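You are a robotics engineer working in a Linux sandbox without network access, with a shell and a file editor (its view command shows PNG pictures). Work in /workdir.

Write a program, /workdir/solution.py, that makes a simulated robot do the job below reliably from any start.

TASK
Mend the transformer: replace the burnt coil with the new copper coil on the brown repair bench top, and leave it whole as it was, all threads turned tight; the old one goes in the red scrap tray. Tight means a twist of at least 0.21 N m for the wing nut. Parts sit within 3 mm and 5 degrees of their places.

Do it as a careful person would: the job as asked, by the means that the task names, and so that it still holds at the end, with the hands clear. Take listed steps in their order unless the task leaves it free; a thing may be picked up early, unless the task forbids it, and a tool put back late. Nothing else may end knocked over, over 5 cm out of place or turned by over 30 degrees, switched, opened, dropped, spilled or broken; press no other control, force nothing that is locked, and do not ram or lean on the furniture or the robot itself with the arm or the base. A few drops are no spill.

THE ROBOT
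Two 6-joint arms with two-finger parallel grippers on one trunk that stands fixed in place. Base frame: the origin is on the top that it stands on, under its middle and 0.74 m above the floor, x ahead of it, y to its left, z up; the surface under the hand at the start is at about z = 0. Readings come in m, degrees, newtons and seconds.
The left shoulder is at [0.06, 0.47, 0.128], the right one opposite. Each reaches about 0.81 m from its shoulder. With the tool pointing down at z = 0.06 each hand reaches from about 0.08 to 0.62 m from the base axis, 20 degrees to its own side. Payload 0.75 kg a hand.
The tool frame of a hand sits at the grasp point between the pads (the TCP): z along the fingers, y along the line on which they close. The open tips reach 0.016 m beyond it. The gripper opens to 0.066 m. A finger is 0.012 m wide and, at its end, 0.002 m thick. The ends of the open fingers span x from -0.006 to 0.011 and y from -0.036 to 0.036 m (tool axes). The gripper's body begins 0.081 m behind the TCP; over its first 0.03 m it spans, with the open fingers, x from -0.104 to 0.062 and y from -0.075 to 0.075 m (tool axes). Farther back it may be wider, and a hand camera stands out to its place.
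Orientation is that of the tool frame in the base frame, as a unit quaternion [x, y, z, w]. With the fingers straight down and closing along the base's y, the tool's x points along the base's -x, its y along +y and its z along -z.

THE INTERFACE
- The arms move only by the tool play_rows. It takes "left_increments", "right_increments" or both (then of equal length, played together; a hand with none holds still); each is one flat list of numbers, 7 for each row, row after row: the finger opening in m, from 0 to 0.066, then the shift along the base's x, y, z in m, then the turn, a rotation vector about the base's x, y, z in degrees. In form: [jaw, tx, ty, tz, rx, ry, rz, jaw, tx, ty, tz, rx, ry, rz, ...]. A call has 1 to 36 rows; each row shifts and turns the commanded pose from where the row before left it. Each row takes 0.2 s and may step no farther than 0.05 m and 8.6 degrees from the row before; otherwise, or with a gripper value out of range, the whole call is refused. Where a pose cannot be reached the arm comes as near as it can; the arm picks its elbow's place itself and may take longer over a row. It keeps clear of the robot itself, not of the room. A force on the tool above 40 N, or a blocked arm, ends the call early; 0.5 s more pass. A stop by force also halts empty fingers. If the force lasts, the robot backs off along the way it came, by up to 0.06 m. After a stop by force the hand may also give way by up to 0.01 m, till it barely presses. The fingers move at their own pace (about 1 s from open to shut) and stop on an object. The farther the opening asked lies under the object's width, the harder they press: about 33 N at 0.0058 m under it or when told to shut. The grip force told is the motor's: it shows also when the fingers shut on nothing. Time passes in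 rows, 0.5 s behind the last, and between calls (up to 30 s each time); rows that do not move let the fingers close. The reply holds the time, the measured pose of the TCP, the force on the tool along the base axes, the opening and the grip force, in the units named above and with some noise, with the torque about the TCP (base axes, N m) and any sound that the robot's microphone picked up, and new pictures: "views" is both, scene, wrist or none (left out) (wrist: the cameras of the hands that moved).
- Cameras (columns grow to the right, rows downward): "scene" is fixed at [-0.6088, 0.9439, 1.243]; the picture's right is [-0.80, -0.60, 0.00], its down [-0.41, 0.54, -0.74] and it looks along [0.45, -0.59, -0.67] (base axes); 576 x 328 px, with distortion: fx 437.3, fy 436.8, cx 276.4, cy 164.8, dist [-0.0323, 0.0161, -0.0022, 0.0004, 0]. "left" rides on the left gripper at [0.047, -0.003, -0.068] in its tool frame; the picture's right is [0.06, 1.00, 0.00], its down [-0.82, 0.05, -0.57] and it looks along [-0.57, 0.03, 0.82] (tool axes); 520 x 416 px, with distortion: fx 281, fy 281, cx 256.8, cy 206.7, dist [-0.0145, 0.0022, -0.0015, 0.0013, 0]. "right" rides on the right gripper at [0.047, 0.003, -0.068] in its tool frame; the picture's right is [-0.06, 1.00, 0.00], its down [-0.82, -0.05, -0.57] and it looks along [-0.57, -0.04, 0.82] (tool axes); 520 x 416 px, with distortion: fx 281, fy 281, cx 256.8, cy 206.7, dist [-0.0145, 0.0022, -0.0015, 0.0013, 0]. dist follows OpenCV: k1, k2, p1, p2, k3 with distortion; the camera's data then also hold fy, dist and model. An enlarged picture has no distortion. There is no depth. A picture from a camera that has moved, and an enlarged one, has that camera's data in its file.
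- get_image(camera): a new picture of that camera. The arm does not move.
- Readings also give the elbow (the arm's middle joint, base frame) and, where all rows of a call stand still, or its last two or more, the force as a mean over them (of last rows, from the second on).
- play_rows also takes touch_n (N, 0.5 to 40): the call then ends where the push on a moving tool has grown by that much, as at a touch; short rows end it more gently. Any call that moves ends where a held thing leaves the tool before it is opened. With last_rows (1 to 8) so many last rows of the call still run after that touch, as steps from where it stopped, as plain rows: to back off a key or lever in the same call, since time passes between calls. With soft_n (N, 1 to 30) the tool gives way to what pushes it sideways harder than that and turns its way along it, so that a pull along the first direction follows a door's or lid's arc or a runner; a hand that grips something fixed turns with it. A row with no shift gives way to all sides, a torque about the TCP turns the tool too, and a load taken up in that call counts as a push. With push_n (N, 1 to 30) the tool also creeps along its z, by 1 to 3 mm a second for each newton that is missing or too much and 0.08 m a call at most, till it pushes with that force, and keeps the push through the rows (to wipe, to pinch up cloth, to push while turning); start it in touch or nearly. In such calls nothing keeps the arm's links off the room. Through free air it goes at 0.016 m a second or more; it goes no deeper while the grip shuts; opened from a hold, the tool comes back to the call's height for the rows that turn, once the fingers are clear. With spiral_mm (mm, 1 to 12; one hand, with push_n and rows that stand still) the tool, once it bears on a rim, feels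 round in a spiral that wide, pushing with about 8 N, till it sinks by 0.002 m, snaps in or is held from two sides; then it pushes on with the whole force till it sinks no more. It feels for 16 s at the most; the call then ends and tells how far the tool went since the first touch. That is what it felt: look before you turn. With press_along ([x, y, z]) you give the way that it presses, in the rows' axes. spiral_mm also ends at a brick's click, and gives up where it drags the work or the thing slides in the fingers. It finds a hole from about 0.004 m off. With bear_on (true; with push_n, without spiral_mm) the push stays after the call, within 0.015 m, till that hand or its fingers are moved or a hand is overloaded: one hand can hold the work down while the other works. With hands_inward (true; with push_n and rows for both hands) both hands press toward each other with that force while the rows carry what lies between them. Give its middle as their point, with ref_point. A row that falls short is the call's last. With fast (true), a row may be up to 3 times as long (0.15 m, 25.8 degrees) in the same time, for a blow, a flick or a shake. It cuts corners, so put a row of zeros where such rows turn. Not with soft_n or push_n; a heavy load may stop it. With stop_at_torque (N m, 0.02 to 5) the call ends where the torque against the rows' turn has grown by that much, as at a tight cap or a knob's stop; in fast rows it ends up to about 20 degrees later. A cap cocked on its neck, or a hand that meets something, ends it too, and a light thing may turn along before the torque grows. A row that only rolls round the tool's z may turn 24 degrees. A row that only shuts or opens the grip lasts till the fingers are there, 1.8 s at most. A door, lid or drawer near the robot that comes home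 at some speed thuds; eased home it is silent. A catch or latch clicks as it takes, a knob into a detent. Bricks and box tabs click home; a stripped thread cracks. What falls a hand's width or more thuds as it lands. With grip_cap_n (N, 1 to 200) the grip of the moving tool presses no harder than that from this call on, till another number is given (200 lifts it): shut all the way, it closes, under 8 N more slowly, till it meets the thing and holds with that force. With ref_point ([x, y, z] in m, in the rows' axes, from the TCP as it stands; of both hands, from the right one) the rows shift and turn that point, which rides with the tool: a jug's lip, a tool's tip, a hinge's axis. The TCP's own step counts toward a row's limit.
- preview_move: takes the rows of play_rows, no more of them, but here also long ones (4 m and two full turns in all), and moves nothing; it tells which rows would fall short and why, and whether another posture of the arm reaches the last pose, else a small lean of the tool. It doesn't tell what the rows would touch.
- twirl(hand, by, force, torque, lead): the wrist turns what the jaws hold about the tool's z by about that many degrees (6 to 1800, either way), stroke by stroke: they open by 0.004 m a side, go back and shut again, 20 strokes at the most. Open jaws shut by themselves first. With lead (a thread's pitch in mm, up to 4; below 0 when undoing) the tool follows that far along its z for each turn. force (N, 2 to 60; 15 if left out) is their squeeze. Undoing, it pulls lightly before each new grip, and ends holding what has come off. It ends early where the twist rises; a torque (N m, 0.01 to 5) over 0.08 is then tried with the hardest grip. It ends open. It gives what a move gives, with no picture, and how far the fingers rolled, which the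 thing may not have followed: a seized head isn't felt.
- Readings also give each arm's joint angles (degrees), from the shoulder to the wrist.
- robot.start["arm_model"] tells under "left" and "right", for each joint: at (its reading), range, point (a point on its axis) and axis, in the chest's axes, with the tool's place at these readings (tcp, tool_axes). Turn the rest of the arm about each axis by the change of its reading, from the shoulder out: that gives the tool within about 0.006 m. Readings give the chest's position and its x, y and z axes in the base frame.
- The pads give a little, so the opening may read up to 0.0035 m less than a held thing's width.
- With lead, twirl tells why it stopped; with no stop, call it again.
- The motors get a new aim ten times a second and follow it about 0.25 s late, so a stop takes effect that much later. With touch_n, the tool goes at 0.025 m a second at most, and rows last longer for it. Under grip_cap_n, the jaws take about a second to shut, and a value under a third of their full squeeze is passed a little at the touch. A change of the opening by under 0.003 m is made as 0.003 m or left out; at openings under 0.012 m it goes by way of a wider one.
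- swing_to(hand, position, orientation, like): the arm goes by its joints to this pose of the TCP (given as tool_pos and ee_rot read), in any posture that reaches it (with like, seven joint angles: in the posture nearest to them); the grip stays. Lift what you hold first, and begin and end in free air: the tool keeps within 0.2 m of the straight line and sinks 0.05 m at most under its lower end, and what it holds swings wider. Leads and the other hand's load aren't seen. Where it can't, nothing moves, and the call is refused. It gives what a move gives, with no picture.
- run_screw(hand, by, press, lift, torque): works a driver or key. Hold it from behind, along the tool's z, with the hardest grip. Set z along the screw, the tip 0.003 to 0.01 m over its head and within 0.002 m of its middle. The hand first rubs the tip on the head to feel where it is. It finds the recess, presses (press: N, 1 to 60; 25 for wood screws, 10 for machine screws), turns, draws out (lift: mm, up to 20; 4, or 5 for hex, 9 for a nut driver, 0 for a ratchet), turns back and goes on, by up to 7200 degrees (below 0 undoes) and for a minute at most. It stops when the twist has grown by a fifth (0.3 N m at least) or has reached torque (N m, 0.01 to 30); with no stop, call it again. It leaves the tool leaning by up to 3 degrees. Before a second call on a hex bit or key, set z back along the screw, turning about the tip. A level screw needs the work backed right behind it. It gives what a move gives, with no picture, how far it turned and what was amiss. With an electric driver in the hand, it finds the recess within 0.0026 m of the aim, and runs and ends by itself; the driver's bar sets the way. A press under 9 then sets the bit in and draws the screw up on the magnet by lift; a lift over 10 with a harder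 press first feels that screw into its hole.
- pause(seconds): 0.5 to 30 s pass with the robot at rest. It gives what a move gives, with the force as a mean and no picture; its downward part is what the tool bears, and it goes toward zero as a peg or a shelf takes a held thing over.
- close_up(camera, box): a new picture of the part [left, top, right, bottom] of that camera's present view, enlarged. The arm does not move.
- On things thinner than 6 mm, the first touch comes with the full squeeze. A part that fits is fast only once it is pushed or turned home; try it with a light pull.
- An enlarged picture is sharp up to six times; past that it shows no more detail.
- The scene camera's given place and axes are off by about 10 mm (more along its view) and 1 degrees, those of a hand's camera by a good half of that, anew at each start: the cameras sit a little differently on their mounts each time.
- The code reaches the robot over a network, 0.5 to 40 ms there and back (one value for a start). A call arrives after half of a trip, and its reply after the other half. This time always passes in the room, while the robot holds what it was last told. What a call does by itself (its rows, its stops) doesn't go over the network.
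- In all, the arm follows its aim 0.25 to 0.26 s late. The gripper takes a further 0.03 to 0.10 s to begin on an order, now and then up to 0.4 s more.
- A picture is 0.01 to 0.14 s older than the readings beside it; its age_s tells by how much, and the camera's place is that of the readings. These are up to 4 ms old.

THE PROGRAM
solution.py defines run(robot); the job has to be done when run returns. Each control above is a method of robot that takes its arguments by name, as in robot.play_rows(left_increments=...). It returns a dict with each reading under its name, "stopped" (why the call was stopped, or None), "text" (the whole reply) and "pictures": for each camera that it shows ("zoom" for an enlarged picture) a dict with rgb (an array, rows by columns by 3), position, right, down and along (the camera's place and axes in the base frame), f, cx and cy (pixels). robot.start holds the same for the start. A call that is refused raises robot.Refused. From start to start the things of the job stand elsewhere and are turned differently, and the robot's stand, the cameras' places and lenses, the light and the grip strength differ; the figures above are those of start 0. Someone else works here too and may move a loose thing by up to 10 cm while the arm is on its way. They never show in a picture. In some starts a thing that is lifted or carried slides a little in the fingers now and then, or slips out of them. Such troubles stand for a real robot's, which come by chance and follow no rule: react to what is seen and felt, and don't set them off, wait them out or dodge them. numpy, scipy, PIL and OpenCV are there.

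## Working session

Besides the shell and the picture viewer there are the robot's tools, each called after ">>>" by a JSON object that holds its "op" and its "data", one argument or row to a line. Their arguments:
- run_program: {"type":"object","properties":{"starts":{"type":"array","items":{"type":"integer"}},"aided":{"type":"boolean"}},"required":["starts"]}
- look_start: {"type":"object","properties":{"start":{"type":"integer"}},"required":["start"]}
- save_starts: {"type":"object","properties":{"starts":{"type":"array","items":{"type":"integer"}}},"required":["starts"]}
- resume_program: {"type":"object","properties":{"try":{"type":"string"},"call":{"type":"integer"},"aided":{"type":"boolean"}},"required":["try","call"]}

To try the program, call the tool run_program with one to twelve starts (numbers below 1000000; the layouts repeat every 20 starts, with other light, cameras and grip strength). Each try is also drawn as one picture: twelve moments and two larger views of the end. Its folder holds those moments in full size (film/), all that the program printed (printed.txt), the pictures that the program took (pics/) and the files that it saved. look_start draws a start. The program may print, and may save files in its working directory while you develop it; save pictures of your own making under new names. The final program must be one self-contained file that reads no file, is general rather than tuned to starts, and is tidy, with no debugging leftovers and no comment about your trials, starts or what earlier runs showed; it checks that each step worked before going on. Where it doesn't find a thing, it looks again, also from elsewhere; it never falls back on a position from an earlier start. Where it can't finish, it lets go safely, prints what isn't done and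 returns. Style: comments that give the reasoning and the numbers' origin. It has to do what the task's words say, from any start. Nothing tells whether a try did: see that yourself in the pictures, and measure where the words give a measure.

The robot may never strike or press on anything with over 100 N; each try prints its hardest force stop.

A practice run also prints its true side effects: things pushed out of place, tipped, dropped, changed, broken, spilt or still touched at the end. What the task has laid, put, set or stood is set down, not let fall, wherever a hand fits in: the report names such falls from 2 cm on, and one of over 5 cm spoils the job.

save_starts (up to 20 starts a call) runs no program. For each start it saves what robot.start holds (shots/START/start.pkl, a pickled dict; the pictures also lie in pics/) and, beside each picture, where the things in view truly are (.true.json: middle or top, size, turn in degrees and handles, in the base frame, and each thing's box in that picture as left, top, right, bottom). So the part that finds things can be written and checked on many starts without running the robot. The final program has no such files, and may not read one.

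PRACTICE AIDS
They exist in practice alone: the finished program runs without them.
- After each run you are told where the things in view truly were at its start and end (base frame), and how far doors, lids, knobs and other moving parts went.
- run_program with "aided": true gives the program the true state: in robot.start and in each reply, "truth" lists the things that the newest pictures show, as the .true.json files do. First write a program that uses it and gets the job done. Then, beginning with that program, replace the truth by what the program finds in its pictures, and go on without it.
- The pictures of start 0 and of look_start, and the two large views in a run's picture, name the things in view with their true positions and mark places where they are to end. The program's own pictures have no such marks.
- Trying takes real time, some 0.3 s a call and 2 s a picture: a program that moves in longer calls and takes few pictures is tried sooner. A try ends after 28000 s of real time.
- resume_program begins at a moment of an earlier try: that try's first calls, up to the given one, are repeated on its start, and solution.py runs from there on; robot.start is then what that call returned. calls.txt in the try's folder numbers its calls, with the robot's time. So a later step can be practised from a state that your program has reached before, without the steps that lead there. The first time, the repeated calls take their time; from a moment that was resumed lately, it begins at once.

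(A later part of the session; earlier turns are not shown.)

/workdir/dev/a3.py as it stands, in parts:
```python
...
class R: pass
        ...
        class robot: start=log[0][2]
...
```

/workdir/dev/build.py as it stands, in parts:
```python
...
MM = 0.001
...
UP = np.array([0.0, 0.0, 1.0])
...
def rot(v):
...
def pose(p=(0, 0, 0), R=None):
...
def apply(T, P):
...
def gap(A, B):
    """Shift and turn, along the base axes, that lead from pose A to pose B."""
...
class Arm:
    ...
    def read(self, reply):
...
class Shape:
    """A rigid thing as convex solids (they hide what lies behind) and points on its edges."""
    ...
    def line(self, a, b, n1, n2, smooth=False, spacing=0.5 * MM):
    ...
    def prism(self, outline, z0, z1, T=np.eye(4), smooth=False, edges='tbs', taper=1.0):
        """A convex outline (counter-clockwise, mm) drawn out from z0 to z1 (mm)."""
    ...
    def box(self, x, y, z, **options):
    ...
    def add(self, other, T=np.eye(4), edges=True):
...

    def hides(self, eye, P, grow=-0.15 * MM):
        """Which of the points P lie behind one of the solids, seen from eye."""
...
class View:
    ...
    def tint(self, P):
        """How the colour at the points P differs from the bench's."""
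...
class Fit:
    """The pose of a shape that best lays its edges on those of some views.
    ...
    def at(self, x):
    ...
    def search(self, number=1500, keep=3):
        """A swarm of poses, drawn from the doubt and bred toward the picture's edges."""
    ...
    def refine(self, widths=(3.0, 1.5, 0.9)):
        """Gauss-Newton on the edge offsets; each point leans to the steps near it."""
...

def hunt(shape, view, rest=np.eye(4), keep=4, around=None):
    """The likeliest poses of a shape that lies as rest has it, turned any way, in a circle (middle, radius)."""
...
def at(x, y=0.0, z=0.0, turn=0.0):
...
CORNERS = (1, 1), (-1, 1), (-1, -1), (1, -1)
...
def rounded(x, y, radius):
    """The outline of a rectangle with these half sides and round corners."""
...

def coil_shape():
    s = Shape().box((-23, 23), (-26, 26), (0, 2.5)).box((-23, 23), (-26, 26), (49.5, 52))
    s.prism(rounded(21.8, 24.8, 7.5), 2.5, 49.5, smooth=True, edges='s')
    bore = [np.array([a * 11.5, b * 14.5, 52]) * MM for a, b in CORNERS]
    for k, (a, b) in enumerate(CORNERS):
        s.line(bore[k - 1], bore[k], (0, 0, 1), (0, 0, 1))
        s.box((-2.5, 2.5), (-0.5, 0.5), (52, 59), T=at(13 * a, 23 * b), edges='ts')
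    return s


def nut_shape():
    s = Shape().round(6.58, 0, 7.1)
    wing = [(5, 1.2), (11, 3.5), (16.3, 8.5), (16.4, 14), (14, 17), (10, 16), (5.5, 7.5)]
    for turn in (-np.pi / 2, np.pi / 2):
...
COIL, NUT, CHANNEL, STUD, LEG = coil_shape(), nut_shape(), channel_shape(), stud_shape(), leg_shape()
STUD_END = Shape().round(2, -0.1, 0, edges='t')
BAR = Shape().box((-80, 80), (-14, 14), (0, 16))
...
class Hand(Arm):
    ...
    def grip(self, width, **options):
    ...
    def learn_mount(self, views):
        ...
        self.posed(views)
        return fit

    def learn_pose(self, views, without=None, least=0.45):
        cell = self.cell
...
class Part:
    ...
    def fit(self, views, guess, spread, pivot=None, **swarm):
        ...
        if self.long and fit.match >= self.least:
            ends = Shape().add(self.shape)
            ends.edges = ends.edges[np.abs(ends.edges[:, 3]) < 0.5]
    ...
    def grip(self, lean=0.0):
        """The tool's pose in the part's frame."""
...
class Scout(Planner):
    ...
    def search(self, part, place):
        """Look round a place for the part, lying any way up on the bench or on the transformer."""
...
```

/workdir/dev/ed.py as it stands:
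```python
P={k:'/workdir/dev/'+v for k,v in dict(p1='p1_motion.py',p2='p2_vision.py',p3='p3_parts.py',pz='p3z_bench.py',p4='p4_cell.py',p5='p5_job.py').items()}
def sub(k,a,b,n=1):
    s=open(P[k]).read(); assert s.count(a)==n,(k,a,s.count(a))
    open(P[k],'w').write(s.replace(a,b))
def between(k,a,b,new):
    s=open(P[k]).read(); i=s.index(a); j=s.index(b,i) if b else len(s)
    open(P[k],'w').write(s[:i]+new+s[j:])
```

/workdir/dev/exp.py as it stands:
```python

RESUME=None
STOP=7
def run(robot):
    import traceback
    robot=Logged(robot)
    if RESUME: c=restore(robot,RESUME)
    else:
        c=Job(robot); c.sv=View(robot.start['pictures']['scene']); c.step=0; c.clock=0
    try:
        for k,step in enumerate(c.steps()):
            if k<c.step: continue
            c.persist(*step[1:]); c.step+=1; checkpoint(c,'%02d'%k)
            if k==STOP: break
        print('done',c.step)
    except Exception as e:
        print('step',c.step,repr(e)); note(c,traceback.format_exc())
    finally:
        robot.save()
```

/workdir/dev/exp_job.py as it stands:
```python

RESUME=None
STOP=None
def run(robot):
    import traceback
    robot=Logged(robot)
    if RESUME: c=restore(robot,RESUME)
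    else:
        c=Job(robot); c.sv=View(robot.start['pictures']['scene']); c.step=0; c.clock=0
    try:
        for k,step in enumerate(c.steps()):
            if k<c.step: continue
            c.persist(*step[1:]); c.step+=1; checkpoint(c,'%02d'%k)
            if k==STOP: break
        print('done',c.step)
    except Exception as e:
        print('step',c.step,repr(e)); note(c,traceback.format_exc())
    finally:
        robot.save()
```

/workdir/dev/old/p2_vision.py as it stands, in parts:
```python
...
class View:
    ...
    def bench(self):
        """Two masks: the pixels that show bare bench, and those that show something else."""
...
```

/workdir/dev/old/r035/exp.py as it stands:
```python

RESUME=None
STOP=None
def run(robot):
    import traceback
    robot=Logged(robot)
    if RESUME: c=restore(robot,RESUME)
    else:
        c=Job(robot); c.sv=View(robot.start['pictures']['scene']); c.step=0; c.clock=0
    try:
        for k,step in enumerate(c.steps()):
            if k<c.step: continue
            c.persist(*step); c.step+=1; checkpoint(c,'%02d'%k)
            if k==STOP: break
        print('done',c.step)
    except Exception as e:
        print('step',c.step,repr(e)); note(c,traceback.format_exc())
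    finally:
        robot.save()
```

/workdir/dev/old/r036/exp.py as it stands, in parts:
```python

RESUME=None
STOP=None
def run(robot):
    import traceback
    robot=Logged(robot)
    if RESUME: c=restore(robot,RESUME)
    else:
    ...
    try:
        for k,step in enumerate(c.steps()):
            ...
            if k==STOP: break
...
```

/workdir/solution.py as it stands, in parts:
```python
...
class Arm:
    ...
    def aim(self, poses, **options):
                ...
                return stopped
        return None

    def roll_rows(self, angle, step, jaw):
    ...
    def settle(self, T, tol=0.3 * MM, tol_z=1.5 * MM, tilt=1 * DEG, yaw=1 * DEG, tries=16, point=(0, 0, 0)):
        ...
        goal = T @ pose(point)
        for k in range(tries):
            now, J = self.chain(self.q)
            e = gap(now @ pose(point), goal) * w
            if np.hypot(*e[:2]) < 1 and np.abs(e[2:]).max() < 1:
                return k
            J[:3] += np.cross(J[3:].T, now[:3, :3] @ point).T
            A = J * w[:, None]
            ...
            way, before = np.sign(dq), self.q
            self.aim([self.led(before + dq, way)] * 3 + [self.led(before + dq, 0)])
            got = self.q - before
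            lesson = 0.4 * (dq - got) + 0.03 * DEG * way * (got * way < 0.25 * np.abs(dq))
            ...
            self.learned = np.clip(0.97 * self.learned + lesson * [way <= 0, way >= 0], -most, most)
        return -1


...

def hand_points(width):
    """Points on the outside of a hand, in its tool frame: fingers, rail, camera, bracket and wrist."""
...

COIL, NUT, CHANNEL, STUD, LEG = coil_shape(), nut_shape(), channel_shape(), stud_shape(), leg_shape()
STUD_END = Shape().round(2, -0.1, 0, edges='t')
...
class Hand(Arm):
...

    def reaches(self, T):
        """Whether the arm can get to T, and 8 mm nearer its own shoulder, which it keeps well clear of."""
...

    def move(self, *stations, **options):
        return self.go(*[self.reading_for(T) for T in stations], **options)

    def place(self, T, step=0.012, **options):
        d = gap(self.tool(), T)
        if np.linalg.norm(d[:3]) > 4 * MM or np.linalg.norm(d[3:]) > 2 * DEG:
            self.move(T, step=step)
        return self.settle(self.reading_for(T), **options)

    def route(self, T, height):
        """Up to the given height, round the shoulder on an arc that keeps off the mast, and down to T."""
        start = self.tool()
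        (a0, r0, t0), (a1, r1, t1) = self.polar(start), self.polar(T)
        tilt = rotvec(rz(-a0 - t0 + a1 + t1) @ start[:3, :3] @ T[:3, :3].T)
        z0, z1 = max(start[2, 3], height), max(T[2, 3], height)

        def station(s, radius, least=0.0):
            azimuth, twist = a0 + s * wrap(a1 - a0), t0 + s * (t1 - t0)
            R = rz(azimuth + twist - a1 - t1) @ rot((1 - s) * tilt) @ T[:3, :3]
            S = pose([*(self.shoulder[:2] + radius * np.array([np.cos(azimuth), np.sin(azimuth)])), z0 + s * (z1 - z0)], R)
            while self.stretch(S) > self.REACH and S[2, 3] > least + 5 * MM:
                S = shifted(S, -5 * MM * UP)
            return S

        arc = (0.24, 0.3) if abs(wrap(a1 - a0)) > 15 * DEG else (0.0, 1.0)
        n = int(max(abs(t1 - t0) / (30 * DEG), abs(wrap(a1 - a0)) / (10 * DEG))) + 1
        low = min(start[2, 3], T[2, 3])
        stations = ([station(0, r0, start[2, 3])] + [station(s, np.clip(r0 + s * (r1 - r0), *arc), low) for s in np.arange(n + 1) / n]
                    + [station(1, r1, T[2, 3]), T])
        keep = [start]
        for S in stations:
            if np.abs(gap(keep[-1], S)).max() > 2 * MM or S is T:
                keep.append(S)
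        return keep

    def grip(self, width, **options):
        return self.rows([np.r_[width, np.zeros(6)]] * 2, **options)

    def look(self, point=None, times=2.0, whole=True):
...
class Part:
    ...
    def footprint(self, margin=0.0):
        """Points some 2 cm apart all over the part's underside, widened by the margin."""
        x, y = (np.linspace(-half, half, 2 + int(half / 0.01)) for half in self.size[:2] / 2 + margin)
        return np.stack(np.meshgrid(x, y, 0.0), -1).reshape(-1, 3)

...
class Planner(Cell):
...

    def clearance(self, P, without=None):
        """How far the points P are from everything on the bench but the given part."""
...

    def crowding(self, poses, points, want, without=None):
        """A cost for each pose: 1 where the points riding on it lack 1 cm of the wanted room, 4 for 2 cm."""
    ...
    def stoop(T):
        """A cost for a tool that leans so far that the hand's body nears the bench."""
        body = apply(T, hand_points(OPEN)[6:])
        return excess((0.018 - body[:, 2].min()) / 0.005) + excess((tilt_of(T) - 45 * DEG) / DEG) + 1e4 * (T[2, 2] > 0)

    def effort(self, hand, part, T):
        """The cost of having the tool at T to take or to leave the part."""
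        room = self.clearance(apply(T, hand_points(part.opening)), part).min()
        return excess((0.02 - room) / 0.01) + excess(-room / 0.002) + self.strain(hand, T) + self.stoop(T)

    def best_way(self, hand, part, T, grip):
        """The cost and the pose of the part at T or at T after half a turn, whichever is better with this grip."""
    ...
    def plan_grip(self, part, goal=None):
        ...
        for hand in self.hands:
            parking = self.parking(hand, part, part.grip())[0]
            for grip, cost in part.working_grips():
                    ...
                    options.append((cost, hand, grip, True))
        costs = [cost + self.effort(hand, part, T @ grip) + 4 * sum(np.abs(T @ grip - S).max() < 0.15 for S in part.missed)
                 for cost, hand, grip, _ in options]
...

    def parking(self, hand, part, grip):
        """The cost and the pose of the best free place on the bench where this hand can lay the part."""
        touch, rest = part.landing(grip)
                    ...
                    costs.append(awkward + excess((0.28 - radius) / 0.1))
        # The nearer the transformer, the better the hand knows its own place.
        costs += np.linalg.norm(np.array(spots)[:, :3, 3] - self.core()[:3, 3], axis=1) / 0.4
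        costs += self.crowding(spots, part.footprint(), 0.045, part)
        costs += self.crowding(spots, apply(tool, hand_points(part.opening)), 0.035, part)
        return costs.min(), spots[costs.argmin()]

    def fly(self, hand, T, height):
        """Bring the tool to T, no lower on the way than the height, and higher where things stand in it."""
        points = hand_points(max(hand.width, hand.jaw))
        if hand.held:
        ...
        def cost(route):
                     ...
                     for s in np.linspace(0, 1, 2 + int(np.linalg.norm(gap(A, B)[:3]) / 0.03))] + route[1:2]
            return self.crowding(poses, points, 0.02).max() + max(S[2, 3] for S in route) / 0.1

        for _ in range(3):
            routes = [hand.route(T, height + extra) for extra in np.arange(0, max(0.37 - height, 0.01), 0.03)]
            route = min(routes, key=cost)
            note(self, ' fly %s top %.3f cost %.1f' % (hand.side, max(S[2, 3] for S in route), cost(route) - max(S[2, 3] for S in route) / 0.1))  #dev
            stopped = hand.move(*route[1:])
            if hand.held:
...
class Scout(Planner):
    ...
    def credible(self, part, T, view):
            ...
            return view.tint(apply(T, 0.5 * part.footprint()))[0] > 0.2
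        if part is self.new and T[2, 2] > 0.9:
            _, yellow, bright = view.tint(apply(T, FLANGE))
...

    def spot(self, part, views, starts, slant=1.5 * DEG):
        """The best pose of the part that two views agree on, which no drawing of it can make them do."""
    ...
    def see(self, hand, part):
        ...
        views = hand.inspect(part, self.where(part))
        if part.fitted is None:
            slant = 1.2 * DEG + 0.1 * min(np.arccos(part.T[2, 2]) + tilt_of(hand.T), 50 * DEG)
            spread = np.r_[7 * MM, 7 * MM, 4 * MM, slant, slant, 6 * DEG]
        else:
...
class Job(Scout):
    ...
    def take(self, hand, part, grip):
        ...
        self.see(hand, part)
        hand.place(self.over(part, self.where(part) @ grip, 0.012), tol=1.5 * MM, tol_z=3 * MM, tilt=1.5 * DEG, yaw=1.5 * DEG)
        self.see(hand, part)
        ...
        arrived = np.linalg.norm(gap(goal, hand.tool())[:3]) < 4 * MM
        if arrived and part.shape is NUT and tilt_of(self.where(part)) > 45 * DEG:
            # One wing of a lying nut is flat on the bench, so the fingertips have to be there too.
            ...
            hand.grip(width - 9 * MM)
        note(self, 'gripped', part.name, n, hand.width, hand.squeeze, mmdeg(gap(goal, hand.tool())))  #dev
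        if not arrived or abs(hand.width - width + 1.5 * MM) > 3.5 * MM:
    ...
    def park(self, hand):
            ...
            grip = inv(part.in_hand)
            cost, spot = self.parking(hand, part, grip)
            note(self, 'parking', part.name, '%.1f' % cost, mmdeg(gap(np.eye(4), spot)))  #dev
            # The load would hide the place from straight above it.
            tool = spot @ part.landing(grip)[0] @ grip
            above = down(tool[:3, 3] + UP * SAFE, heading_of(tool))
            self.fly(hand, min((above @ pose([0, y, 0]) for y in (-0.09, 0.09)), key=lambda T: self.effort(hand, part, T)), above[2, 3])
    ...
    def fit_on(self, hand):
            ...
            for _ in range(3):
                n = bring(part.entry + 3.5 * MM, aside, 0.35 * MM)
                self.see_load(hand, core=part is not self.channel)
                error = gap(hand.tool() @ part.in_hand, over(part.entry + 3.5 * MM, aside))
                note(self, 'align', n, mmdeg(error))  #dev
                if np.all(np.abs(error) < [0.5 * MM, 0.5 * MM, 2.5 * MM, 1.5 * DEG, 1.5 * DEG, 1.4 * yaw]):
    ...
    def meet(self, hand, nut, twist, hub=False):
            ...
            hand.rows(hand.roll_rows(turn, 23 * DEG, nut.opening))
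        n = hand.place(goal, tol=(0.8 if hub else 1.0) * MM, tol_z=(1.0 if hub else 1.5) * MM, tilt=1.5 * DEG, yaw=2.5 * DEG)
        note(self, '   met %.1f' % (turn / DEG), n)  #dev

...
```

```bash
cd /workdir; mkdir -p dev/old/r040; cp dev/p*.py dev/old/r040/; cat > /tmp/e1.py <<'E'
from ed import *
between('p3','def coil_shape():','def nut_shape():','''def coil_shape():
    s = Shape().box((-23, 23), (-26, 26), (0, 2.5)).box((-23, 23), (-26, 26), (49.5, 52))
    s.prism(rounded(21.8, 24.8, 7.5), 2.5, 49.5, smooth=True, edges='s')
    for z, normal in ((0, -UP), (52, UP)):
        bore = [np.array([a * 11.5, b * 14.5, z]) * MM for a, b in CORNERS]
        for k in range(4):
            s.line(bore[k - 1], bore[k], normal, normal)
    for a, b in CORNERS:
        s.box((-2.5, 2.5), (-0.5, 0.5), (52, 59), T=at(13 * a, 23 * b), edges='ts')
    return s


''')
sub('p2','''    def hides(self''','''    def only(self, chosen):
        """The same solids with some of the edges."""
        s = Shape().add(self)
        s.edges = s.edges[chosen]
        return s

    def hides(self''')
sub('p2','''def hunt(shape''','''def evidence(shape, views, T, hidden=0.0):
    """How well the views show a shape's edges just where T has them."""
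    fit = Fit(shape, views, T, np.full(6, 1e-5)).refine((1.0,))
    return fit.match if fit.count >= 8 else hidden


def hunt(shape''')
between('p4','            ends = Shape().add(self.shape)','        return fit\n\n    def grip(self, lean','''            ends = self.shape.only(np.abs(self.shape.edges[:, 3]) < 0.5)
            slid = max((fit.T @ at(x) for x in range(-90, 91)), key=lambda T: evidence(ends, views[:1], T))
            if np.linalg.norm(gap(slid, fit.T)[:3]) > 3 * MM:
                other = Fit(self.shape, views, slid, spread, pivot).search(**swarm)
                fit = max(fit, other, key=lambda f: 3 * f.match + evidence(ends, views, f.T))
            fit.match *= evidence(ends, views, fit.T) > 0.25
''')
sub('p3','STUD_END = Shape()','''PINS, END_FOR_END = COIL.only(COIL.edges[:, 2] > 53 * MM), pose(UP * 52 * MM, rot([np.pi, 0, 0]))
STUD_END = Shape()''')
E
cd dev; PYTHONPATH=. python3 /tmp/e1.py; cd ..; sh mk.sh
cat > dev/c6.py <<'E'
import sys,glob; sys.path.insert(0,'/workdir/dev')
exec(open('/workdir/dev/t8.py').read().split("if __name__")[0])
for f in sys.argv[1:]:
    try: vs,its,h=load(f)
    except Exception as e: continue
    if not its: continue
    s,T=its[0]
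    if abs(len(s.edges)-len(COIL.edges))>300 or s is NUT: continue
    if s is not COIL: continue
    c=apply(T,UP*0.026)
    print(f[-34:],'up %.1f'%T[2,2],'d %.2f'%np.linalg.norm(vs[0].T[:3,3]-c),'tint',vs[0].tint(c[None]+UP*0.023),' '.join('%.2f/%.2f'%(evidence(PINS,[v],T,-1),evidence(PINS,[v],T@END_FOR_END,-1)) for v in vs))
E
python3 dev/c6.py runs/040_start34/v*_{see,search}.pkl runs/038_start{14,2,8}/v*_search.pkl 2>&1 | cut -c1-150
```

```text
runs/040_start34/v0345_see.pkl up 1.0 d 0.15 tint [-0.19 -0.2  -1.01] 0.77/-1.00 0.83/-1.00
runs/040_start34/v0349_see.pkl up 1.0 d 0.13 tint [-0.15 -0.2  -1.03] 0.70/-1.00 0.80/-1.00
runs/040_start34/v0369_see.pkl up 1.0 d 0.14 tint [ 0.02 -0.17 -2.87] 0.82/-1.00 0.86/-1.00
runs/040_start34/v0393_see.pkl up 1.0 d 0.15 tint [-0.01 -0.02 -0.03] 0.23/-1.00 0.19/-1.00
runs/040_start34/v0403_see.pkl up -1.0 d 0.13 tint [-0.17 -0.12 -0.37] -1.00/0.63 -1.00/0.67
runs/040_start34/v0406_see.pkl up -1.0 d 0.11 tint [-0.18 -0.12 -0.41] -1.00/0.62 -1.00/0.68
runs/040_start34/v0428_see.pkl up 0.0 d 0.12 tint [ 0.29  0.1  -0.03] 0.11/0.64 0.06/0.54
runs/040_start34/v0433_see.pkl up -0.0 d 0.13 tint [ 0.44  0.44 -0.3 ] 0.24/-1.00 0.17/0.81
runs/040_start34/v0436_see.pkl up -0.0 d 0.11 tint [ 0.25  0.16 -0.15] -1.00/0.69 -1.00/0.70
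runs/040_start34/v0458_see.pkl up 0.0 d 0.12 tint [ 0.38  0.37 -0.1 ] -1.00/0.73 -1.00/0.74
runs/040_start34/v0463_see.pkl up 0.0 d 0.13 tint [0.28 0.1  0.03] -1.00/-1.00 -1.00/-1.00
runs/040_start34/v0469_see.pkl up 0.0 d 0.11 tint [0.33 0.22 0.  ] 0.07/-1.00 0.04/-1.00
runs/040_start34/v0506_see.pkl up 1.0 d 0.12 tint [-0.07  0.09 -0.93] 0.14/-1.00 0.14/-1.00
runs/040_start34/v0399_search.pkl up -1.0 d 0.24 tint [ 0.04  0.11 -1.67] -1.00/0.61 -1.00/0.54 -1.00/0.55
runs/038_start14/v0135_search.pkl up 0.0 d 0.25 tint [0.33 0.28 0.08] 0.68/0.12 -1.00/-1.00 0.40/0.20
runs/038_start14/v0198_search.pkl up -1.0 d 0.23 tint [ 0.41  0.43 -0.15] -1.00/0.52 -1.00/0.54 -1.00/0.54
runs/038_start14/v0256_search.pkl up -1.0 d 0.21 tint [-0.09 -0.1  -0.98] -1.00/0.14 -1.00/0.27 -1.00/0.19
runs/038_start2/v0093_search.pkl up 1.0 d 0.25 tint [-0.08  0.03 -0.82] 0.81/-1.00 0.75/-1.00 0.60/-1.00
runs/038_start2/v0116_search.pkl up -1.0 d 0.23 tint [-0.05  0.05 -0.92] -1.00/0.44 -1.00/0.61 -1.00/0.65
runs/038_start2/v0165_search.pkl up -1.0 d 0.23 tint [-0.    0.12 -1.85] -1.00/0.57 -1.00/0.70 -1.00/0.67
runs/038_start2/v0263_search.pkl up -0.0 d 0.23 tint [ 0.34  0.17 -0.09] 0.92/0.06 0.81/-1.00 0.76/0.05
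runs/038_start8/v0094_search.pkl up -0.0 d 0.23 tint [-0.07 -0.12  0.09] 0.61/0.08 0.74/0.31 0.69/0.23
runs/038_start8/v0133_search.pkl up -0.0 d 0.22 tint [ 0.49  0.45 -0.56] 0.88/0.23 0.81/0.14 0.70/0.19
runs/038_start8/v0180_search.pkl up -0.0 d 0.22 tint [ 0.4   0.42 -0.4 ] 0.85/0.18 0.82/0.14 0.69/0.15
runs/038_start8/v0220_search.pkl up -0.0 d 0.22 tint [ 0.5   0.46 -0.51] 0.88/0.20 0.83/0.16 0.72/0.22
runs/038_start8/v0256_search.pkl up -0.0 d 0.21 tint [ 0.47  0.43 -0.56] 0.87/0.20 0.84/0.13 0.84/0.21
runs/038_start8/v0291_search.pkl up -0.0 d 0.22 tint [ 0.53  0.5  -0.57] 0.87/0.20 0.81/0.15 0.91/0.23
runs/038_start8/v0325_search.pkl up -0.0 d 0.22 tint [ 0.57  0.57 -0.7 ] 0.90/0.23 0.86/0.14 0.92/0.17
runs/038_start8/v0363_search.pkl up -0.0 d 0.22 tint [ 0.47  0.45 -0.56] 0.90/0.23 0.87/0.16 0.93/0.20
runs/038_start8/v0402_search.pkl up -1.0 d 0.22 tint [ 0.39  0.33 -0.41] -1.00/0.42 -1.00/0.47 -1.00/0.39
```

```bash
cd /workdir; cat > /tmp/e1.py <<'E'
from ed import *
# settle / place
sub('p1','''        for k in range(tries):
            now, J''','''        for _ in range(tries):
            now, J''')
sub('p1','''                return k
            J[:3]''','''                break
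            J[:3]''')
sub('p1','''            self.aim([self.led(before + dq, way)] * 3 + [self.led(before + dq, 0)])
''','''            stopped = self.aim([self.led(before + dq, way)] * 3 + [self.led(before + dq, 0)])
            if stopped:
                return stopped
''')
sub('p1','        return -1\n','        return None\n')
between('p4','    def reaches(self, T):','    def move(self','''    def reaches(self, poses):
        """Whether the arm can go through these poses, within its limits and clear of the robot."""
        route = [self.command] + [self.reading_for(T) for T in poses]
        rows = np.concatenate([np.r_[self.jaw, gap(a, b) / ROW_UNITS] for a, b in zip(route, route[1:])])
        return 'every row is in reach' in self.cell.call('preview_move', **{self.side + '_increments': rows.tolist()})['text']

    def can_work_at(self, T):
        """Whether the arm can get to T, with 8 mm to spare toward its own shoulder and 4 mm downward."""
        inward = (self.shoulder - T[:3, 3]) * [1, 1, 0] / self.polar(T)[1]
        return self.reaches(self.route(T, 0.22, True)[1:] + [shifted(T, 8 * MM * inward - 4 * MM * UP)])

''')
between('p4','    def place(self, T','    def grip(self, width','''    def place(self, T, step=0.012, **options):
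        """Bring the tool to T exactly. Returns why it was stopped, if it was."""
        d = gap(self.tool(), T)
        far = np.linalg.norm(d[:3]) > 4 * MM or np.linalg.norm(d[3:]) > 2 * DEG
        return (far and self.move(T, step=step)) or self.settle(self.reading_for(T), **options)

    def route(self, T, height, round_about=False):
        """Up to the given height, round the shoulder on an arc that keeps off the mast, and down to T."""
        start = self.tool()
        (a0, r0, t0), (a1, r1, t1) = self.polar(start), self.polar(T)
        z0, z1 = max(start[2, 3], height), max(T[2, 3], height)
        # High up, the wrist has some 20 degrees of lean left; more is taken up on the way down.
        leans = [rotvec(inv(down(0, heading_of(S))) @ S) for S in (start, T)]
        l0, l1 = (lean / max(1, np.linalg.norm(lean) / (20 * DEG)) for lean in leans)

        def station(s, radius, least):
            azimuth = a0 + s * wrap(a1 - a0)
            p = [*(self.shoulder[:2] + radius * np.array([np.cos(azimuth), np.sin(azimuth)])), z0 + s * (z1 - z0)]
            S = down(p, azimuth + t0 + s * (t1 - t0)) @ pose(R=rot(l0 + s * (l1 - l0)))
            while self.stretch(S) > self.REACH and S[2, 3] > least + 5 * MM:
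                S = shifted(S, -5 * MM * UP)
            return S

        arc = (0.24, 0.3) if round_about or abs(wrap(a1 - a0)) > 15 * DEG else (0.0, 1.0)
        n = int(max(abs(t1 - t0) / (30 * DEG), abs(wrap(a1 - a0)) / (10 * DEG))) + 1
        low = min(start[2, 3], T[2, 3])
        stations = ([station(0, r0, start[2, 3])] + [station(s, np.clip(r0 + s * (r1 - r0), *arc), low) for s in np.arange(n + 1) / n]
                    + [station(1, r1, T[2, 3]), T])
        keep = [start]
        for S in stations:
            if np.abs(gap(keep[-1], S)).max() > 2 * MM or S is T:
                keep.append(S)
        return keep

''')
between('p3','def hand_points(width):','COIL, NUT, CHANNEL, STUD, LEG =','''def grid(step, *ranges):
    """Points at most a step apart all over a box, which may be flat."""
    lines = [np.linspace(low, high, 1 + int(np.ceil((high - low) / step))) for low, high in ranges]
    return np.stack(np.meshgrid(*lines), -1).reshape(-1, 3)


@lru_cache(16)
def hand_points(width, step=24):
    """Points on the outside of a hand, in its tool frame: fingers, rail, camera, bracket and wrist."""
    half = width / 2 / MM
    fingers = [(x, side * (half + y), 16 - 61 * s) for s in np.linspace(0, 1, 2 + 60 // step)
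               for x in (-1 - 23 * s, 9 + 12 * s) for y in (6 * s, 1 + 28 * s) for side in (-1, 1)]
    # What can meet small things is the underside; for tall ones the corners above it will do.
    below = [((-32, 32), (-75, 75), (-50, -50)), ((32, 62), (-18, 18), (-58, -58)),
             ((62, 62), (-18, 18), (-100, -58)), ((-104, -32), (-24, 24), (-81, -81))]
    above = [((-32, 32), (-75, 75), (-130, -90)), ((-104, -104), (-24, 24), (-130, -130)), ((-35, 35), (-35, 35), (-200, -200))]
    return np.vstack([fingers] + [grid(step, *box) for box in below] + [grid(75, *box) for box in above]) * MM


''')
sub('p4','''        x, y = (np.linspace(-half, half, 2 + int(half / 0.01)) for half in self.size[:2] / 2 + margin)
        return np.stack(np.meshgrid(x, y, 0.0), -1).reshape(-1, 3)''','''        return grid(0.02, *[(-half, half) for half in self.size[:2] / 2 + margin], (0, 0))''')
between('p5','    def clearance(self, P, without=None):','    def crowding(','''    def distance(self, P, without=None):
        """How far the points P are from the transformer, the tray and all parts but the given one."""
        room = np.ones(P.shape[:-1])
        if self.core_guess is None:
            return room
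        for x, size in ((0, (200, 84, 4.5)), (0, (160, 49, COIL_Z)), (0, (132, 28, LEG_TOP)),
                        (-STUD_X, (10, 10, STUD_TOP)), (STUD_X, (10, 10, STUD_TOP))):
            room = np.minimum(room, outside(P, self.core() @ at(x), np.array(size) * MM))
        for part in self.parts:
            T = self.where(part)
            if part is not without and T is not None:
                distance = outside(P, T, part.size + UP * 7 * MM * (part.shape is COIL))
                if part is self.tray:
                    distance = np.maximum(distance, -outside(P, T @ at(0, 0, 4), np.array([144, 114, 500]) * MM))
                room = np.minimum(room, distance)
        return room

    def clearance(self, P, without=None):
        """How far the points P are from everything on the bench but the given part."""
        return np.minimum(self.bench.clearance(P), self.distance(P, without))

''')
sub('p5','''        body = apply(T, hand_points(OPEN)[6:])
''','''        points = hand_points(OPEN)
        body = apply(T, points[points[:, 2] < -0.04])
''')
between('p5','        room = self.clearance(apply(T, hand_points(part.opening)), part).min()','    def best_way','''        P = apply(T, hand_points(part.opening, 10))
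        known, mapped = self.distance(P, part).min(), self.bench.clearance(P).min()
        # The map errs by a centimetre on the safe side, but what is known to be in the way is in the way.
        return (excess((0.02 - min(known, mapped)) / 0.01) + excess(-mapped / 0.002) + excess((0.005 - known) / 0.0006)
                + self.strain(hand, T) + self.stoop(T))

''')
sub('p5',"parking = self.parking(hand, part, part.grip())[0]","parking = self.parking(hand, part, part.grip())[0][0]")
between('p5',"        costs = [cost + self.effort(hand, part, T @ grip)","    def parking(","""        costs = [cost + self.effort(hand, part, T @ grip) + 10 * sum(np.abs(T @ grip - S).max() < 0.15 for S in part.missed)
                 for cost, hand, grip, _ in options]
        for k in np.argsort(costs)[:60]:
            _, hand, grip, makeshift = options[k]
            if costs[k] > 200:
                break
            self.use(hand)
            if hand.can_work_at(T @ grip):
                note(self, 'plan', part.name, '#%d %.1f' % (np.sum(np.array(costs) < costs[k]), costs[k]), hand.side, 'MAKESHIFT' * makeshift, 'twist %.0f tilt %.0f lean %.0f across %.0f' % (hand.polar(T @ grip)[2] / DEG, tilt_of(T @ grip) / DEG, np.arccos(-grip[2, 2]) / DEG, heading_of(grip) / DEG), 'others', [round(float(min([c for c, o in zip(costs, options) if o[1] is h and o[3] == m], default=-1)), 1) for m in (0, 1) for h in self.hands])  #dev
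                return hand, grip, makeshift
        note(self, 'NO PLAN', np.sort(costs)[:8])  #dev
        raise Failed('no hand can get at the %s' % part.name)

""")
sub('p5','"""The cost and the pose of the best free place on the bench where this hand can lay the part."""','"""The costs and the poses of the best free places on the bench where this hand can lay the part."""')
between('p5',"        # The nearer the transformer, the better","    def fly(","""        # The nearer the transformer, the better the hand knows its own place.
        spots = np.array(spots)
        costs += np.linalg.norm(spots[:, :3, 3] - self.core()[:3, 3], axis=1) / 0.4
        costs += self.crowding(spots, part.footprint(), 0.045, part)
        best = np.argsort(costs)[:1500]
        spots, costs = spots[best], costs[best] + self.crowding(spots[best], apply(tool, hand_points(part.opening)), 0.035, part)
        return [(costs[k], spots[k]) for k in np.argsort(costs)[:40]]

""")
between('p5',"            routes = [hand.route(T, height + extra)","            stopped = hand.move(*route[1:])","""            routes = sorted((hand.route(T, height + extra, round_about) for round_about in (False, True)
                             for extra in np.arange(0, max(0.37 - height, 0.01), 0.03)), key=cost)
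            route = next((route for route in routes if cost(route) < cost(routes[0]) + 3 and hand.reaches(route[1:])), routes[0])
            note(self, ' fly %s #%d top %.3f cost %.1f' % (hand.side, [r is route for r in routes].index(True), max(S[2, 3] for S in route), cost(route) - max(S[2, 3] for S in route) / 0.1))  #dev
""")
sub('p5',"""            return self.crowding(poses, points, 0.02).max() + max(S[2, 3] for S in route) / 0.1
""","""            length = sum(np.linalg.norm(gap(A, B)[:3]) for A, B in zip(route, route[1:]))
            return self.crowding(poses, points, 0.02).max() + max(S[2, 3] for S in route) / 0.1 + length / 2
""")
between('p5',"        if part is self.new and T[2, 2] > 0.9:","    def spot(","""        if part.shape is COIL and self.upset([view], T):
            return False
        if part is self.new and tilt_of(T) > 45 * DEG:
            return view.tint(apply(T, np.outer([12, 19, 26, 33, 40], UP) * MM) + UP * 0.022)[0] > 0.15
        if part is self.new:
            _, yellow, bright = view.tint(apply(T if T[2, 2] > 0 else T @ END_FOR_END, FLANGE))
            return bright > 0.1 and yellow < 0.1
        return True

    @staticmethod
    def upset(views, T, margin=0.0):
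        \"\"\"Whether a coil seen at T has its pins at the other end. Pins match by 0.55 or more, no pins by 0.3 or less.\"\"\"
        return evidence(PINS, views, T @ END_FOR_END, 0.4) > evidence(PINS, views, T, 0.4) + margin

""")
sub('p5',"""        if part.fitted is None:
            part.T = fit.T
        elif part.shape is NUT:""","""        if part is self.new and part.fitted is None and self.upset(views, fit.T, 0.15):
            part.T = fit.T @ END_FOR_END
            raise Crooked(hand)
        if part.fitted is None:
            part.T = fit.T
        elif part.shape is NUT:""")
between('p5',"        hand.place(self.over(part, self.where(part) @ grip, 0.012), tol=1.5","        if arrived and part.shape is NUT and","""        stopped = hand.place(self.over(part, self.where(part) @ grip, 0.012), tol=1.5 * MM, tol_z=3 * MM, tilt=1.5 * DEG, yaw=1.5 * DEG)
        self.see(hand, part)
        goal = self.where(part) @ grip
        stopped = stopped or hand.place(goal, tol=0.9 * MM, tol_z=1.3 * MM)
        arrived = not stopped and np.linalg.norm(gap(goal, hand.tool())[:3]) < 4 * MM
""")
sub('p5',"note(self, 'gripped', part.name, n, ","note(self, 'gripped', part.name, stopped, ")
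sub('p5',"""            cost, spot = self.parking(hand, part, grip)
            note(self, 'parking', part.name, '%.1f' % cost, mmdeg(gap(np.eye(4), spot)))  #dev
            # The load would hide the place from straight above it.
            tool = spot @ part.landing(grip)[0] @ grip
""","""            landing = part.landing(grip)[0] @ grip
            spots = [spot for _, spot in self.parking(hand, part, grip)]
            spot = next((spot for spot in spots if hand.can_work_at(spot @ landing)), spots[0])
            note(self, 'parking', part.name, '#%d' % [s is spot for s in spots].index(True), mmdeg(gap(np.eye(4), spot)))  #dev
            # The load would hide the place from straight above it.
            tool = spot @ landing
""")
sub('p5',"n = bring(part.entry + 3.5 * MM, aside, 0.35 * MM)","bring(part.entry + 3.5 * MM, aside, 0.35 * MM)")
sub('p5',"note(self, 'align', n, mmdeg(error))","note(self, 'align', mmdeg(error))")
sub('p5',"n = hand.place(goal, tol=(0.8 if hub","hand.place(goal, tol=(0.8 if hub")
sub('p5',"note(self, '   met %.1f' % (turn / DEG), n)","note(self, '   met %.1f' % (turn / DEG), mmdeg(gap(goal, hand.tool())))")
E
cd dev; PYTHONPATH=. python3 /tmp/e1.py; cd ..; sh mk.sh; python3 -c "
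import solution as s
print(len(s.hand_points(0.066)),len(s.hand_points(0.066,10)))"; cat /tmp/k.py; sed -n '/\[318 /,/\[480 /p' runs/038_start1/notes.txt | grep -v "spot\|fly" | awk '!/plan/ || ++n%10==1'| cut -c1-170 | head -60
```

```text
112 314
import sys,types,pickle; sys.path.insert(0,'/workdir/dev')
exec(open('/workdir/dev/t8.py').read().split("if __name__")[0])
start=pickle.load(open('/workdir/shots/14/start.pkl','rb'))
rb=types.SimpleNamespace(start=start,base=0,log=[0])
c=restore(rb,'/workdir/runs/036_start14/ck_06.pkl')
G=Job.plan_grip.__globals__; G['note']=lambda c,*a:print(*a)
G['Hand'].reaches=lambda s,T:True; G['Planner'].use=lambda s,h:None
for p in c.parts: p.missed=[]; p.long=p.shape in(BAR,CHANNEL)
t=time.time(); h,g,m=c.plan_grip(c.new,c.core()@c.new.seat); print(time.time()-t)
for part in (c.new,c.nuts[0]):
  for rest in part.rests():
    for yaw in (0,90,180,270):
        part.T=pose([0.1,-0.2,0],rz(yaw*DEG))@rest
        if part is not c.new: part.T=pose([0.1,-0.2,0],rz(yaw*DEG))@rest@at(0,turn=18*DEG)
        h,g,m=c.plan_grip(part,c.core()@part.seat); touch,r=part.landing(g); cost,spot=c.parking(h,part,g); T=spot@touch@g
        print('     -> touch %.0f rest %.0f tool tilt %.0f twist %.0f park %.1f'%(np.arccos(touch[2,2])/DEG,np.arccos(r[2,2])/DEG,tilt_of(T)/DEG,h.polar(T)[2]/DEG,cost), np.degrees(h.ik(h.reading_for(part.T@g),h.q)).round(), np.degrees(h.ik(h.reading_for(T),h.q)).round())
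  part.T=None
[318 446] DROP wing nut [ 312.84 -150.64  118.17] -> [([331.0, -199.0, 7.0], 139.0, 90), ([331.0, -199.0, 7.0], 139.0, 90)]
[318 446] GRIP 0.0445 0.1
[318 446] MISHAP Missing dropstep ['right wing nut']
[327 460] LOCATED right wing nut False [ 332.08 -202.6     6.28 -100.39  -48.36  -98.11] was [ 312.84 -150.64  118.17   -0.05    0.03   50.95]
[327 460] plan right wing nut 23.7 right MAKESHIFT twist 4 tilt 8 lean 100 across 180 others [12988.4, 13027.5, 65.8, 23.7]
[331 471]    see right wing nut 0.57 n310 (1) [-0.42  1.49  1.22  2.83  0.52  0.05]
[334 472]    see right wing nut 0.54 n322 (7) [ 0.16  0.37 -0.41  0.18 -0.05  0.14]
[338 480]    dip from 19.8 went 0.9 [1.2 1.1 4.5]
[340 483] gripped right wing nut 2 0.0317 29.5 [-0.51 -0.29 -0.55  0.19 -0.38  0.26]
[341 485] lifted None [ 0.95  0.32 31.45  0.25 -0.33  0.05] F [-0.8 -0.5 -0.9]
[343 485]    load 0.59 n436 [-0.21 -0.2   0.31  0.22  0.23 -0.  ] in hand [ -11.61    0.04   -7.8    -0.28 -100.37   -0.23]
[343 485] MISHAP Crooked dropstep ['']
[343 485] parking right wing nut 0.8 [ 286.66 -190.13    0.     -0.     -0.   -178.69]
[346 490]    load 0.55 n436 [-0.03  0.    0.03  0.31  0.1  -0.1 ] in hand [ -11.58    0.06   -7.79   -0.31 -100.46   -0.2 ]
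[346 490]    free? 0 20 20
[349 493]    load 0.53 n437 [ 0.    0.01  0.02  0.35 -0.06 -0.02] in hand [ -11.56    0.06   -7.78   -0.32 -100.39   -0.24]
[351 497]    dip from 26.1 went 6.9 [-1.3  0.1  0. ]
[352 499]    dip from 19.0 went 0.1 [-1.6 -0.3 11.8]
[357 503]    see right wing nut 0.57 n361 (1) [ 0.42 -2.3  -0.97 17.9  -0.07 -0.03]
[361 509]    see right wing nut 0.65 n304 (1) [-1.25 -0.95  0.66 -0.57  3.92  1.36]
[364 511]    see right wing nut 0.59 n293 (1) [-0.11  0.03 -1.19 -0.03 -0.88 -0.52]
[382 535] gripped right wing nut -1 0.0446 2.4 [ 1.15 -1.34  5.06 -0.78  0.3  -0.61]
[385 539] MISHAP Missing dropstep ['right wing nut']
[394 556] LOCATED right wing nut False [ 275.43 -194.73    5.11 -123.06    7.18 -121.7 ] was [ 275.21 -195.13    5.99 -121.29   15.79 -113.99]
[399 569]    see right wing nut 0.66 n384 (1) [-0.48 -0.19  1.08  9.61  0.57 -0.31]
[403 572]    see right wing nut 0.70 n370 (1) [-0.05 -0.01  0.22 -0.13  0.03  0.02]
[420 596] gripped right wing nut -1 0.0438 1.3 [-1.97  1.    3.85 -0.66  0.66 -0.9 ]
[423 600] MISHAP Missing dropstep ['right wing nut']
[432 619] LOCATED right wing nut False [ 275.37 -194.86    5.76 -124.4     5.28 -121.71] was [ 274.89 -194.93    6.41 -118.4    17.01 -116.15]
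[436 627]    see right wing nut 0.62 n324 (1) [ 0.06 -0.43  0.63 11.83  1.63 -0.7 ]
[443 635]    see right wing nut 0.60 n289 (1) [ 0.25  0.13  0.74 -2.45  0.32  0.45]
[461 659] gripped right wing nut -1 0.0451 3.8 [-0.47 -2.63  3.27 -1.12  0.52 -0.7 ]
[464 663] MISHAP Missing dropstep ['right wing nut']
[473 680] LOCATED right wing nut False [ 275.39 -194.61    5.2  -123.06    7.42 -121.4 ] was [ 275.68 -195.16    7.13 -121.25   15.2  -114.87]
[478 693]    see right wing nut 0.66 n384 (1) [-0.57 -0.2   0.78  9.35  0.47 -0.37]
[482 696]    see right wing nut 0.71 n370 (1) [ 0.51  0.    0.29 -0.09 -0.03 -0.05]
[499 720] gripped right wing nut -1 0.0437 0.0 [-1.5   1.32  4.26 -0.48 -0.04 -0.63]
[502 724] MISHAP Missing dropstep ['right wing nut']
[511 743] LOCATED right wing nut False [ 275.14 -195.66   10.09 -124.86    5.13 -125.2 ] was [ 275.34 -194.8     6.27 -118.39   17.13 -116.19]
[515 751]    see right wing nut 0.62 n322 (1) [ 0.52  0.38 -3.9  13.4   1.54  1.19]
[519 755]    see right wing nut 0.60 n277 (1) [-0.19  0.47  0.51  2.14 -0.14  0.33]
[549 785] gripped right wing nut -1 0.0448 3.1 [ 1.24 -3.23  5.12 -1.    0.61 -0.96]
[552 789] MISHAP Missing dropstep ['right wing nut']
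[561 806] LOCATED right wing nut False [ 275.6  -195.35    9.03 -133.31   -3.06 -120.57] was [ 275.47 -194.82    6.7  -117.18   19.15 -114.42]
[566 820]    see right wing nut 0.69 n382 (1) [-0.88  0.14 -3.11 18.9  -4.44 -1.61]
[569 822]    see right wing nut 0.71 n360 (1) [ 0.75  0.71  0.5  -0.01  0.02 -0.01]
[603 854] gripped right wing nut -1 0.0438 0.5 [-0.36 -2.47  7.72 -1.78  1.31 -2.95]
[606 857] MISHAP Missing dropstep ['right wing nut']
[615 877] LOCATED right wing nut False [ 275.62 -194.99    7.21 -130.6    -0.17 -120.48] was [ 275.47 -194.5     6.42 -118.49   17.43 -116.34]
[619 884]    see right wing nut 0.72 n164 (1) [-0.93 -2.09 -4.24 14.05 -0.54 -1.15]
[638 906]    see right wing nut 0.83 n101 (1) [  0.24   2.37   4.01 -11.19  -2.19   1.06]
[655 931] gripped right wing nut -1 0.0437 0.1 [-9.29  4.37  4.44 -0.84  2.05  1.28]
[658 934] MISHAP Missing dropstep ['right wing nut']
[667 951] LOCATED right wing nut False [ 275.48 -194.55    5.12 -127.98    1.26 -124.15] was [ 274.93 -194.71    6.97 -126.07    2.48 -121.96]
[672 966]    see right wing nut 0.62 n384 (1) [-0.6  -0.33  1.03 16.01 -0.23 -0.01]
[691 990]    see right wing nut 0.71 n368 (1) [ 0.28  0.41  0.36 -0.21 -0.37  0.07]
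[708 1013] gripped right wing nut -1 0.0445 1.8 [-6.59 -1.03  8.83  1.26 -2.73 -1.56]
[711 1017] MISHAP Missing dropstep ['right wing nut']
[720 1036] LOCATED right wing nut False [ 275.34 -194.83    5.5  -128.79    0.14 -123.77] was [ 275.16 -194.47    6.51 -118.48   17.13 -116.31]
[725 1050]    see right wing nut 0.66 n383 (1) [-0.55 -0.33  0.53 16.63 -1.01 -0.37]
```

```bash
cd /workdir; sed -n '/\[357 /,/\[500 /p' runs/038_start1/notes.txt | grep "plan" | awk '{k=$1} k!=l{print} {l=k}' | cut -c1-170 | head; python3 dev/lg.py 038_start1 365:384 | cut -c1-200; ls runs/038_start1/v036[0-9]*; C=2 K=1 python3 dev/t8.py runs/038_start1/v0364_see.pkl runs/038_start1/v0403_see.pkl
```

```text
[357 503] plan right wing nut 18.0 right MAKESHIFT twist -48 tilt 36 lean 55 across 170 others [12653.8, 12496.5, 77.9, 18.0]
[394 556] plan right wing nut 21.6 right MAKESHIFT twist 131 tilt 31 lean 60 across -10 others [12625.2, 12469.8, 66.3, 21.6]
[432 619] plan right wing nut 18.3 right MAKESHIFT twist -48 tilt 31 lean 60 across 170 others [12565.6, 12411.5, 64.7, 18.3]
[473 680] plan right wing nut 21.6 right MAKESHIFT twist 131 tilt 31 lean 60 across -10 others [12612.7, 12457.6, 66.7, 21.6]
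[511 743] plan right wing nut 17.9 right MAKESHIFT twist -50 tilt 30 lean 60 across 170 others [2634.9, 2472.0, 60.7, 17.9]
[561 806] plan right wing nut 21.6 right MAKESHIFT twist 132 tilt 36 lean 60 across -0 others [12193.7, 12039.6, 60.3, 21.6]
[615 877] plan right wing nut 21.3 right MAKESHIFT twist -47 tilt 36 lean 60 across 170 others [12287.8, 12134.7, 61.1, 21.3]
[667 951] plan right wing nut 22.2 right MAKESHIFT twist 131 tilt 42 lean 50 across -0 others [12524.4, 12366.2, 60.0, 22.2]
[720 1036] plan right wing nut 22.3 right MAKESHIFT twist 131 tilt 42 lean 50 across -0 others [12475.9, 12318.9, 60.1, 22.3]
[773 1121] plan right wing nut 22.7 right MAKESHIFT twist 133 tilt 31 lean 60 across -20 others [12693.7, 12550.0, 75.1, 22.7]
365 play_ r 6 513 [ 293.  -203.8   18.6] [35.3 30.6 97.2 24.7 85.1 18.6] [ 1. -4. 11.]  
366 play_ r 4 514 [ 293.  -203.7   18.6] [35.3 30.6 97.2 24.7 85.  18.8] [-0. -3. 11.]  
367 play_ r 4 516 [ 293.  -203.6   18.6] [35.3 30.6 97.2 24.7 85.  18.8] [-4. -6. 12.]  
368 play_ r 4 517 [ 293.  -203.6   18.5] [35.3 30.6 97.2 24.7 85.  18.8] [ 2. -4. 17.]  
369 play_ r 4 518 [ 293.  -203.5   18.6] [35.3 30.6 97.2 24.7 85.  18.8] [-3. -7. 16.]  
370 play_ r 4 520 [ 293.  -203.4   18.5] [35.3 30.6 97.2 24.7 84.9 18.8] [-2. -9. 20.]  
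371 play_ r 4 521 [ 293.  -203.4   18.5] [35.3 30.6 97.2 24.6 85.  18.9] [ -1. -10.  21.]  
372 play_ r 4 522 [ 293.  -203.8   18.5] [35.3 30.6 97.1 24.5 85.1 19.1] [-0. -1.  3.] stopped in row 4 (right hand): the force on the tool passed its limit  
373 swing r 0 523 [ 293.1 -203.8   18.5] [35.3 30.6 97.1 24.5 85.1 19.1] [ 3.  0. 10.]  
374 play_ r 4 524 [ 293.1 -203.4   18.5] [35.3 30.7 97.  24.6 85.1 19.1] [ -5. -10.  18.]  
375 play_ r 4 526 [ 293.1 -203.4   18.5] [35.3 30.7 97.  24.7 85.2 19.1] [ -5. -10.  20.]  
376 play_ r 4 527 [ 293.1 -203.4   18.4] [35.3 30.7 97.  24.6 85.2 19.1] [ -4. -10.  19.]  
377 play_ r 4 528 [ 293.1 -203.4   18.4] [35.3 30.8 97.  24.6 85.2 19.2] [ -4. -11.  21.]  
378 play_ r 4 530 [ 293.2 -203.3   18.5] [35.3 30.8 96.9 24.6 85.3 19.2] [ -8. -14.  19.]  
379 play_ r 4 531 [ 293.2 -203.4   18.4] [35.3 30.9 96.8 24.6 85.4 19.2] [ -4. -11.  19.]  
380 play_ r 4 532 [ 293.1 -203.4   18.4] [35.4 30.9 96.8 24.6 85.4 19.2] [ 0. -8. 22.]  
381 play_ r 4 534 [ 293.1 -203.4   18.4] [35.3 30.9 96.8 24.6 85.4 19.1] [ 0. -7. 21.]  
382 play_ r 4 535 [ 293.1 -203.4   18.4] [35.3 30.9 96.8 24.6 85.4 19.1] [ 1. -8. 21.]  
383 play_ r 1 536 [ 293.1 -203.5   18.4] [35.3 30.9 96.8 24.6 85.4 19.1] [ 2. -3. 11.]  
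runs/038_start1/v0361_see.pkl
runs/038_start1/v0364_see.pkl
```

View /tmp/m.png

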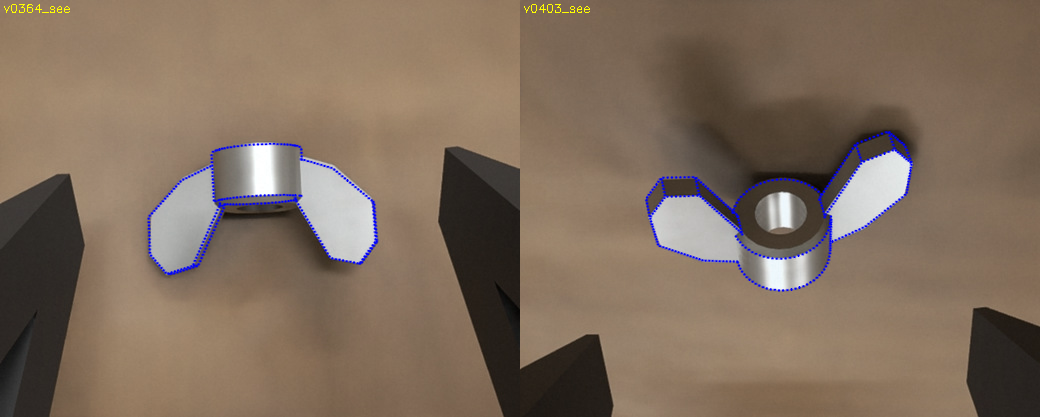

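```bash
cd /workdir; cat > /tmp/e1.py <<'E'
from ed import *
sub('p5',"""        goal = self.where(part) @ grip
        stopped = stopped or""","""        goal = self.where(part) @ grip
        # No fingertip may be sent below what the part lies on.
        floor = apply(self.where(part), part.shape.edges[:, :3])[:, 2].min() + 1.5 * MM
        goal = shifted(goal, UP * max(floor - apply(goal, hand_points(part.opening))[:, 2].min(), 0))
        stopped = stopped or""")
E
cd dev; PYTHONPATH=. python3 /tmp/e1.py; cd ..; cp dev/exp_job.py dev/exp.py; sh mk.sh; python3 -c "import solution"
```

```text
(no output)
```

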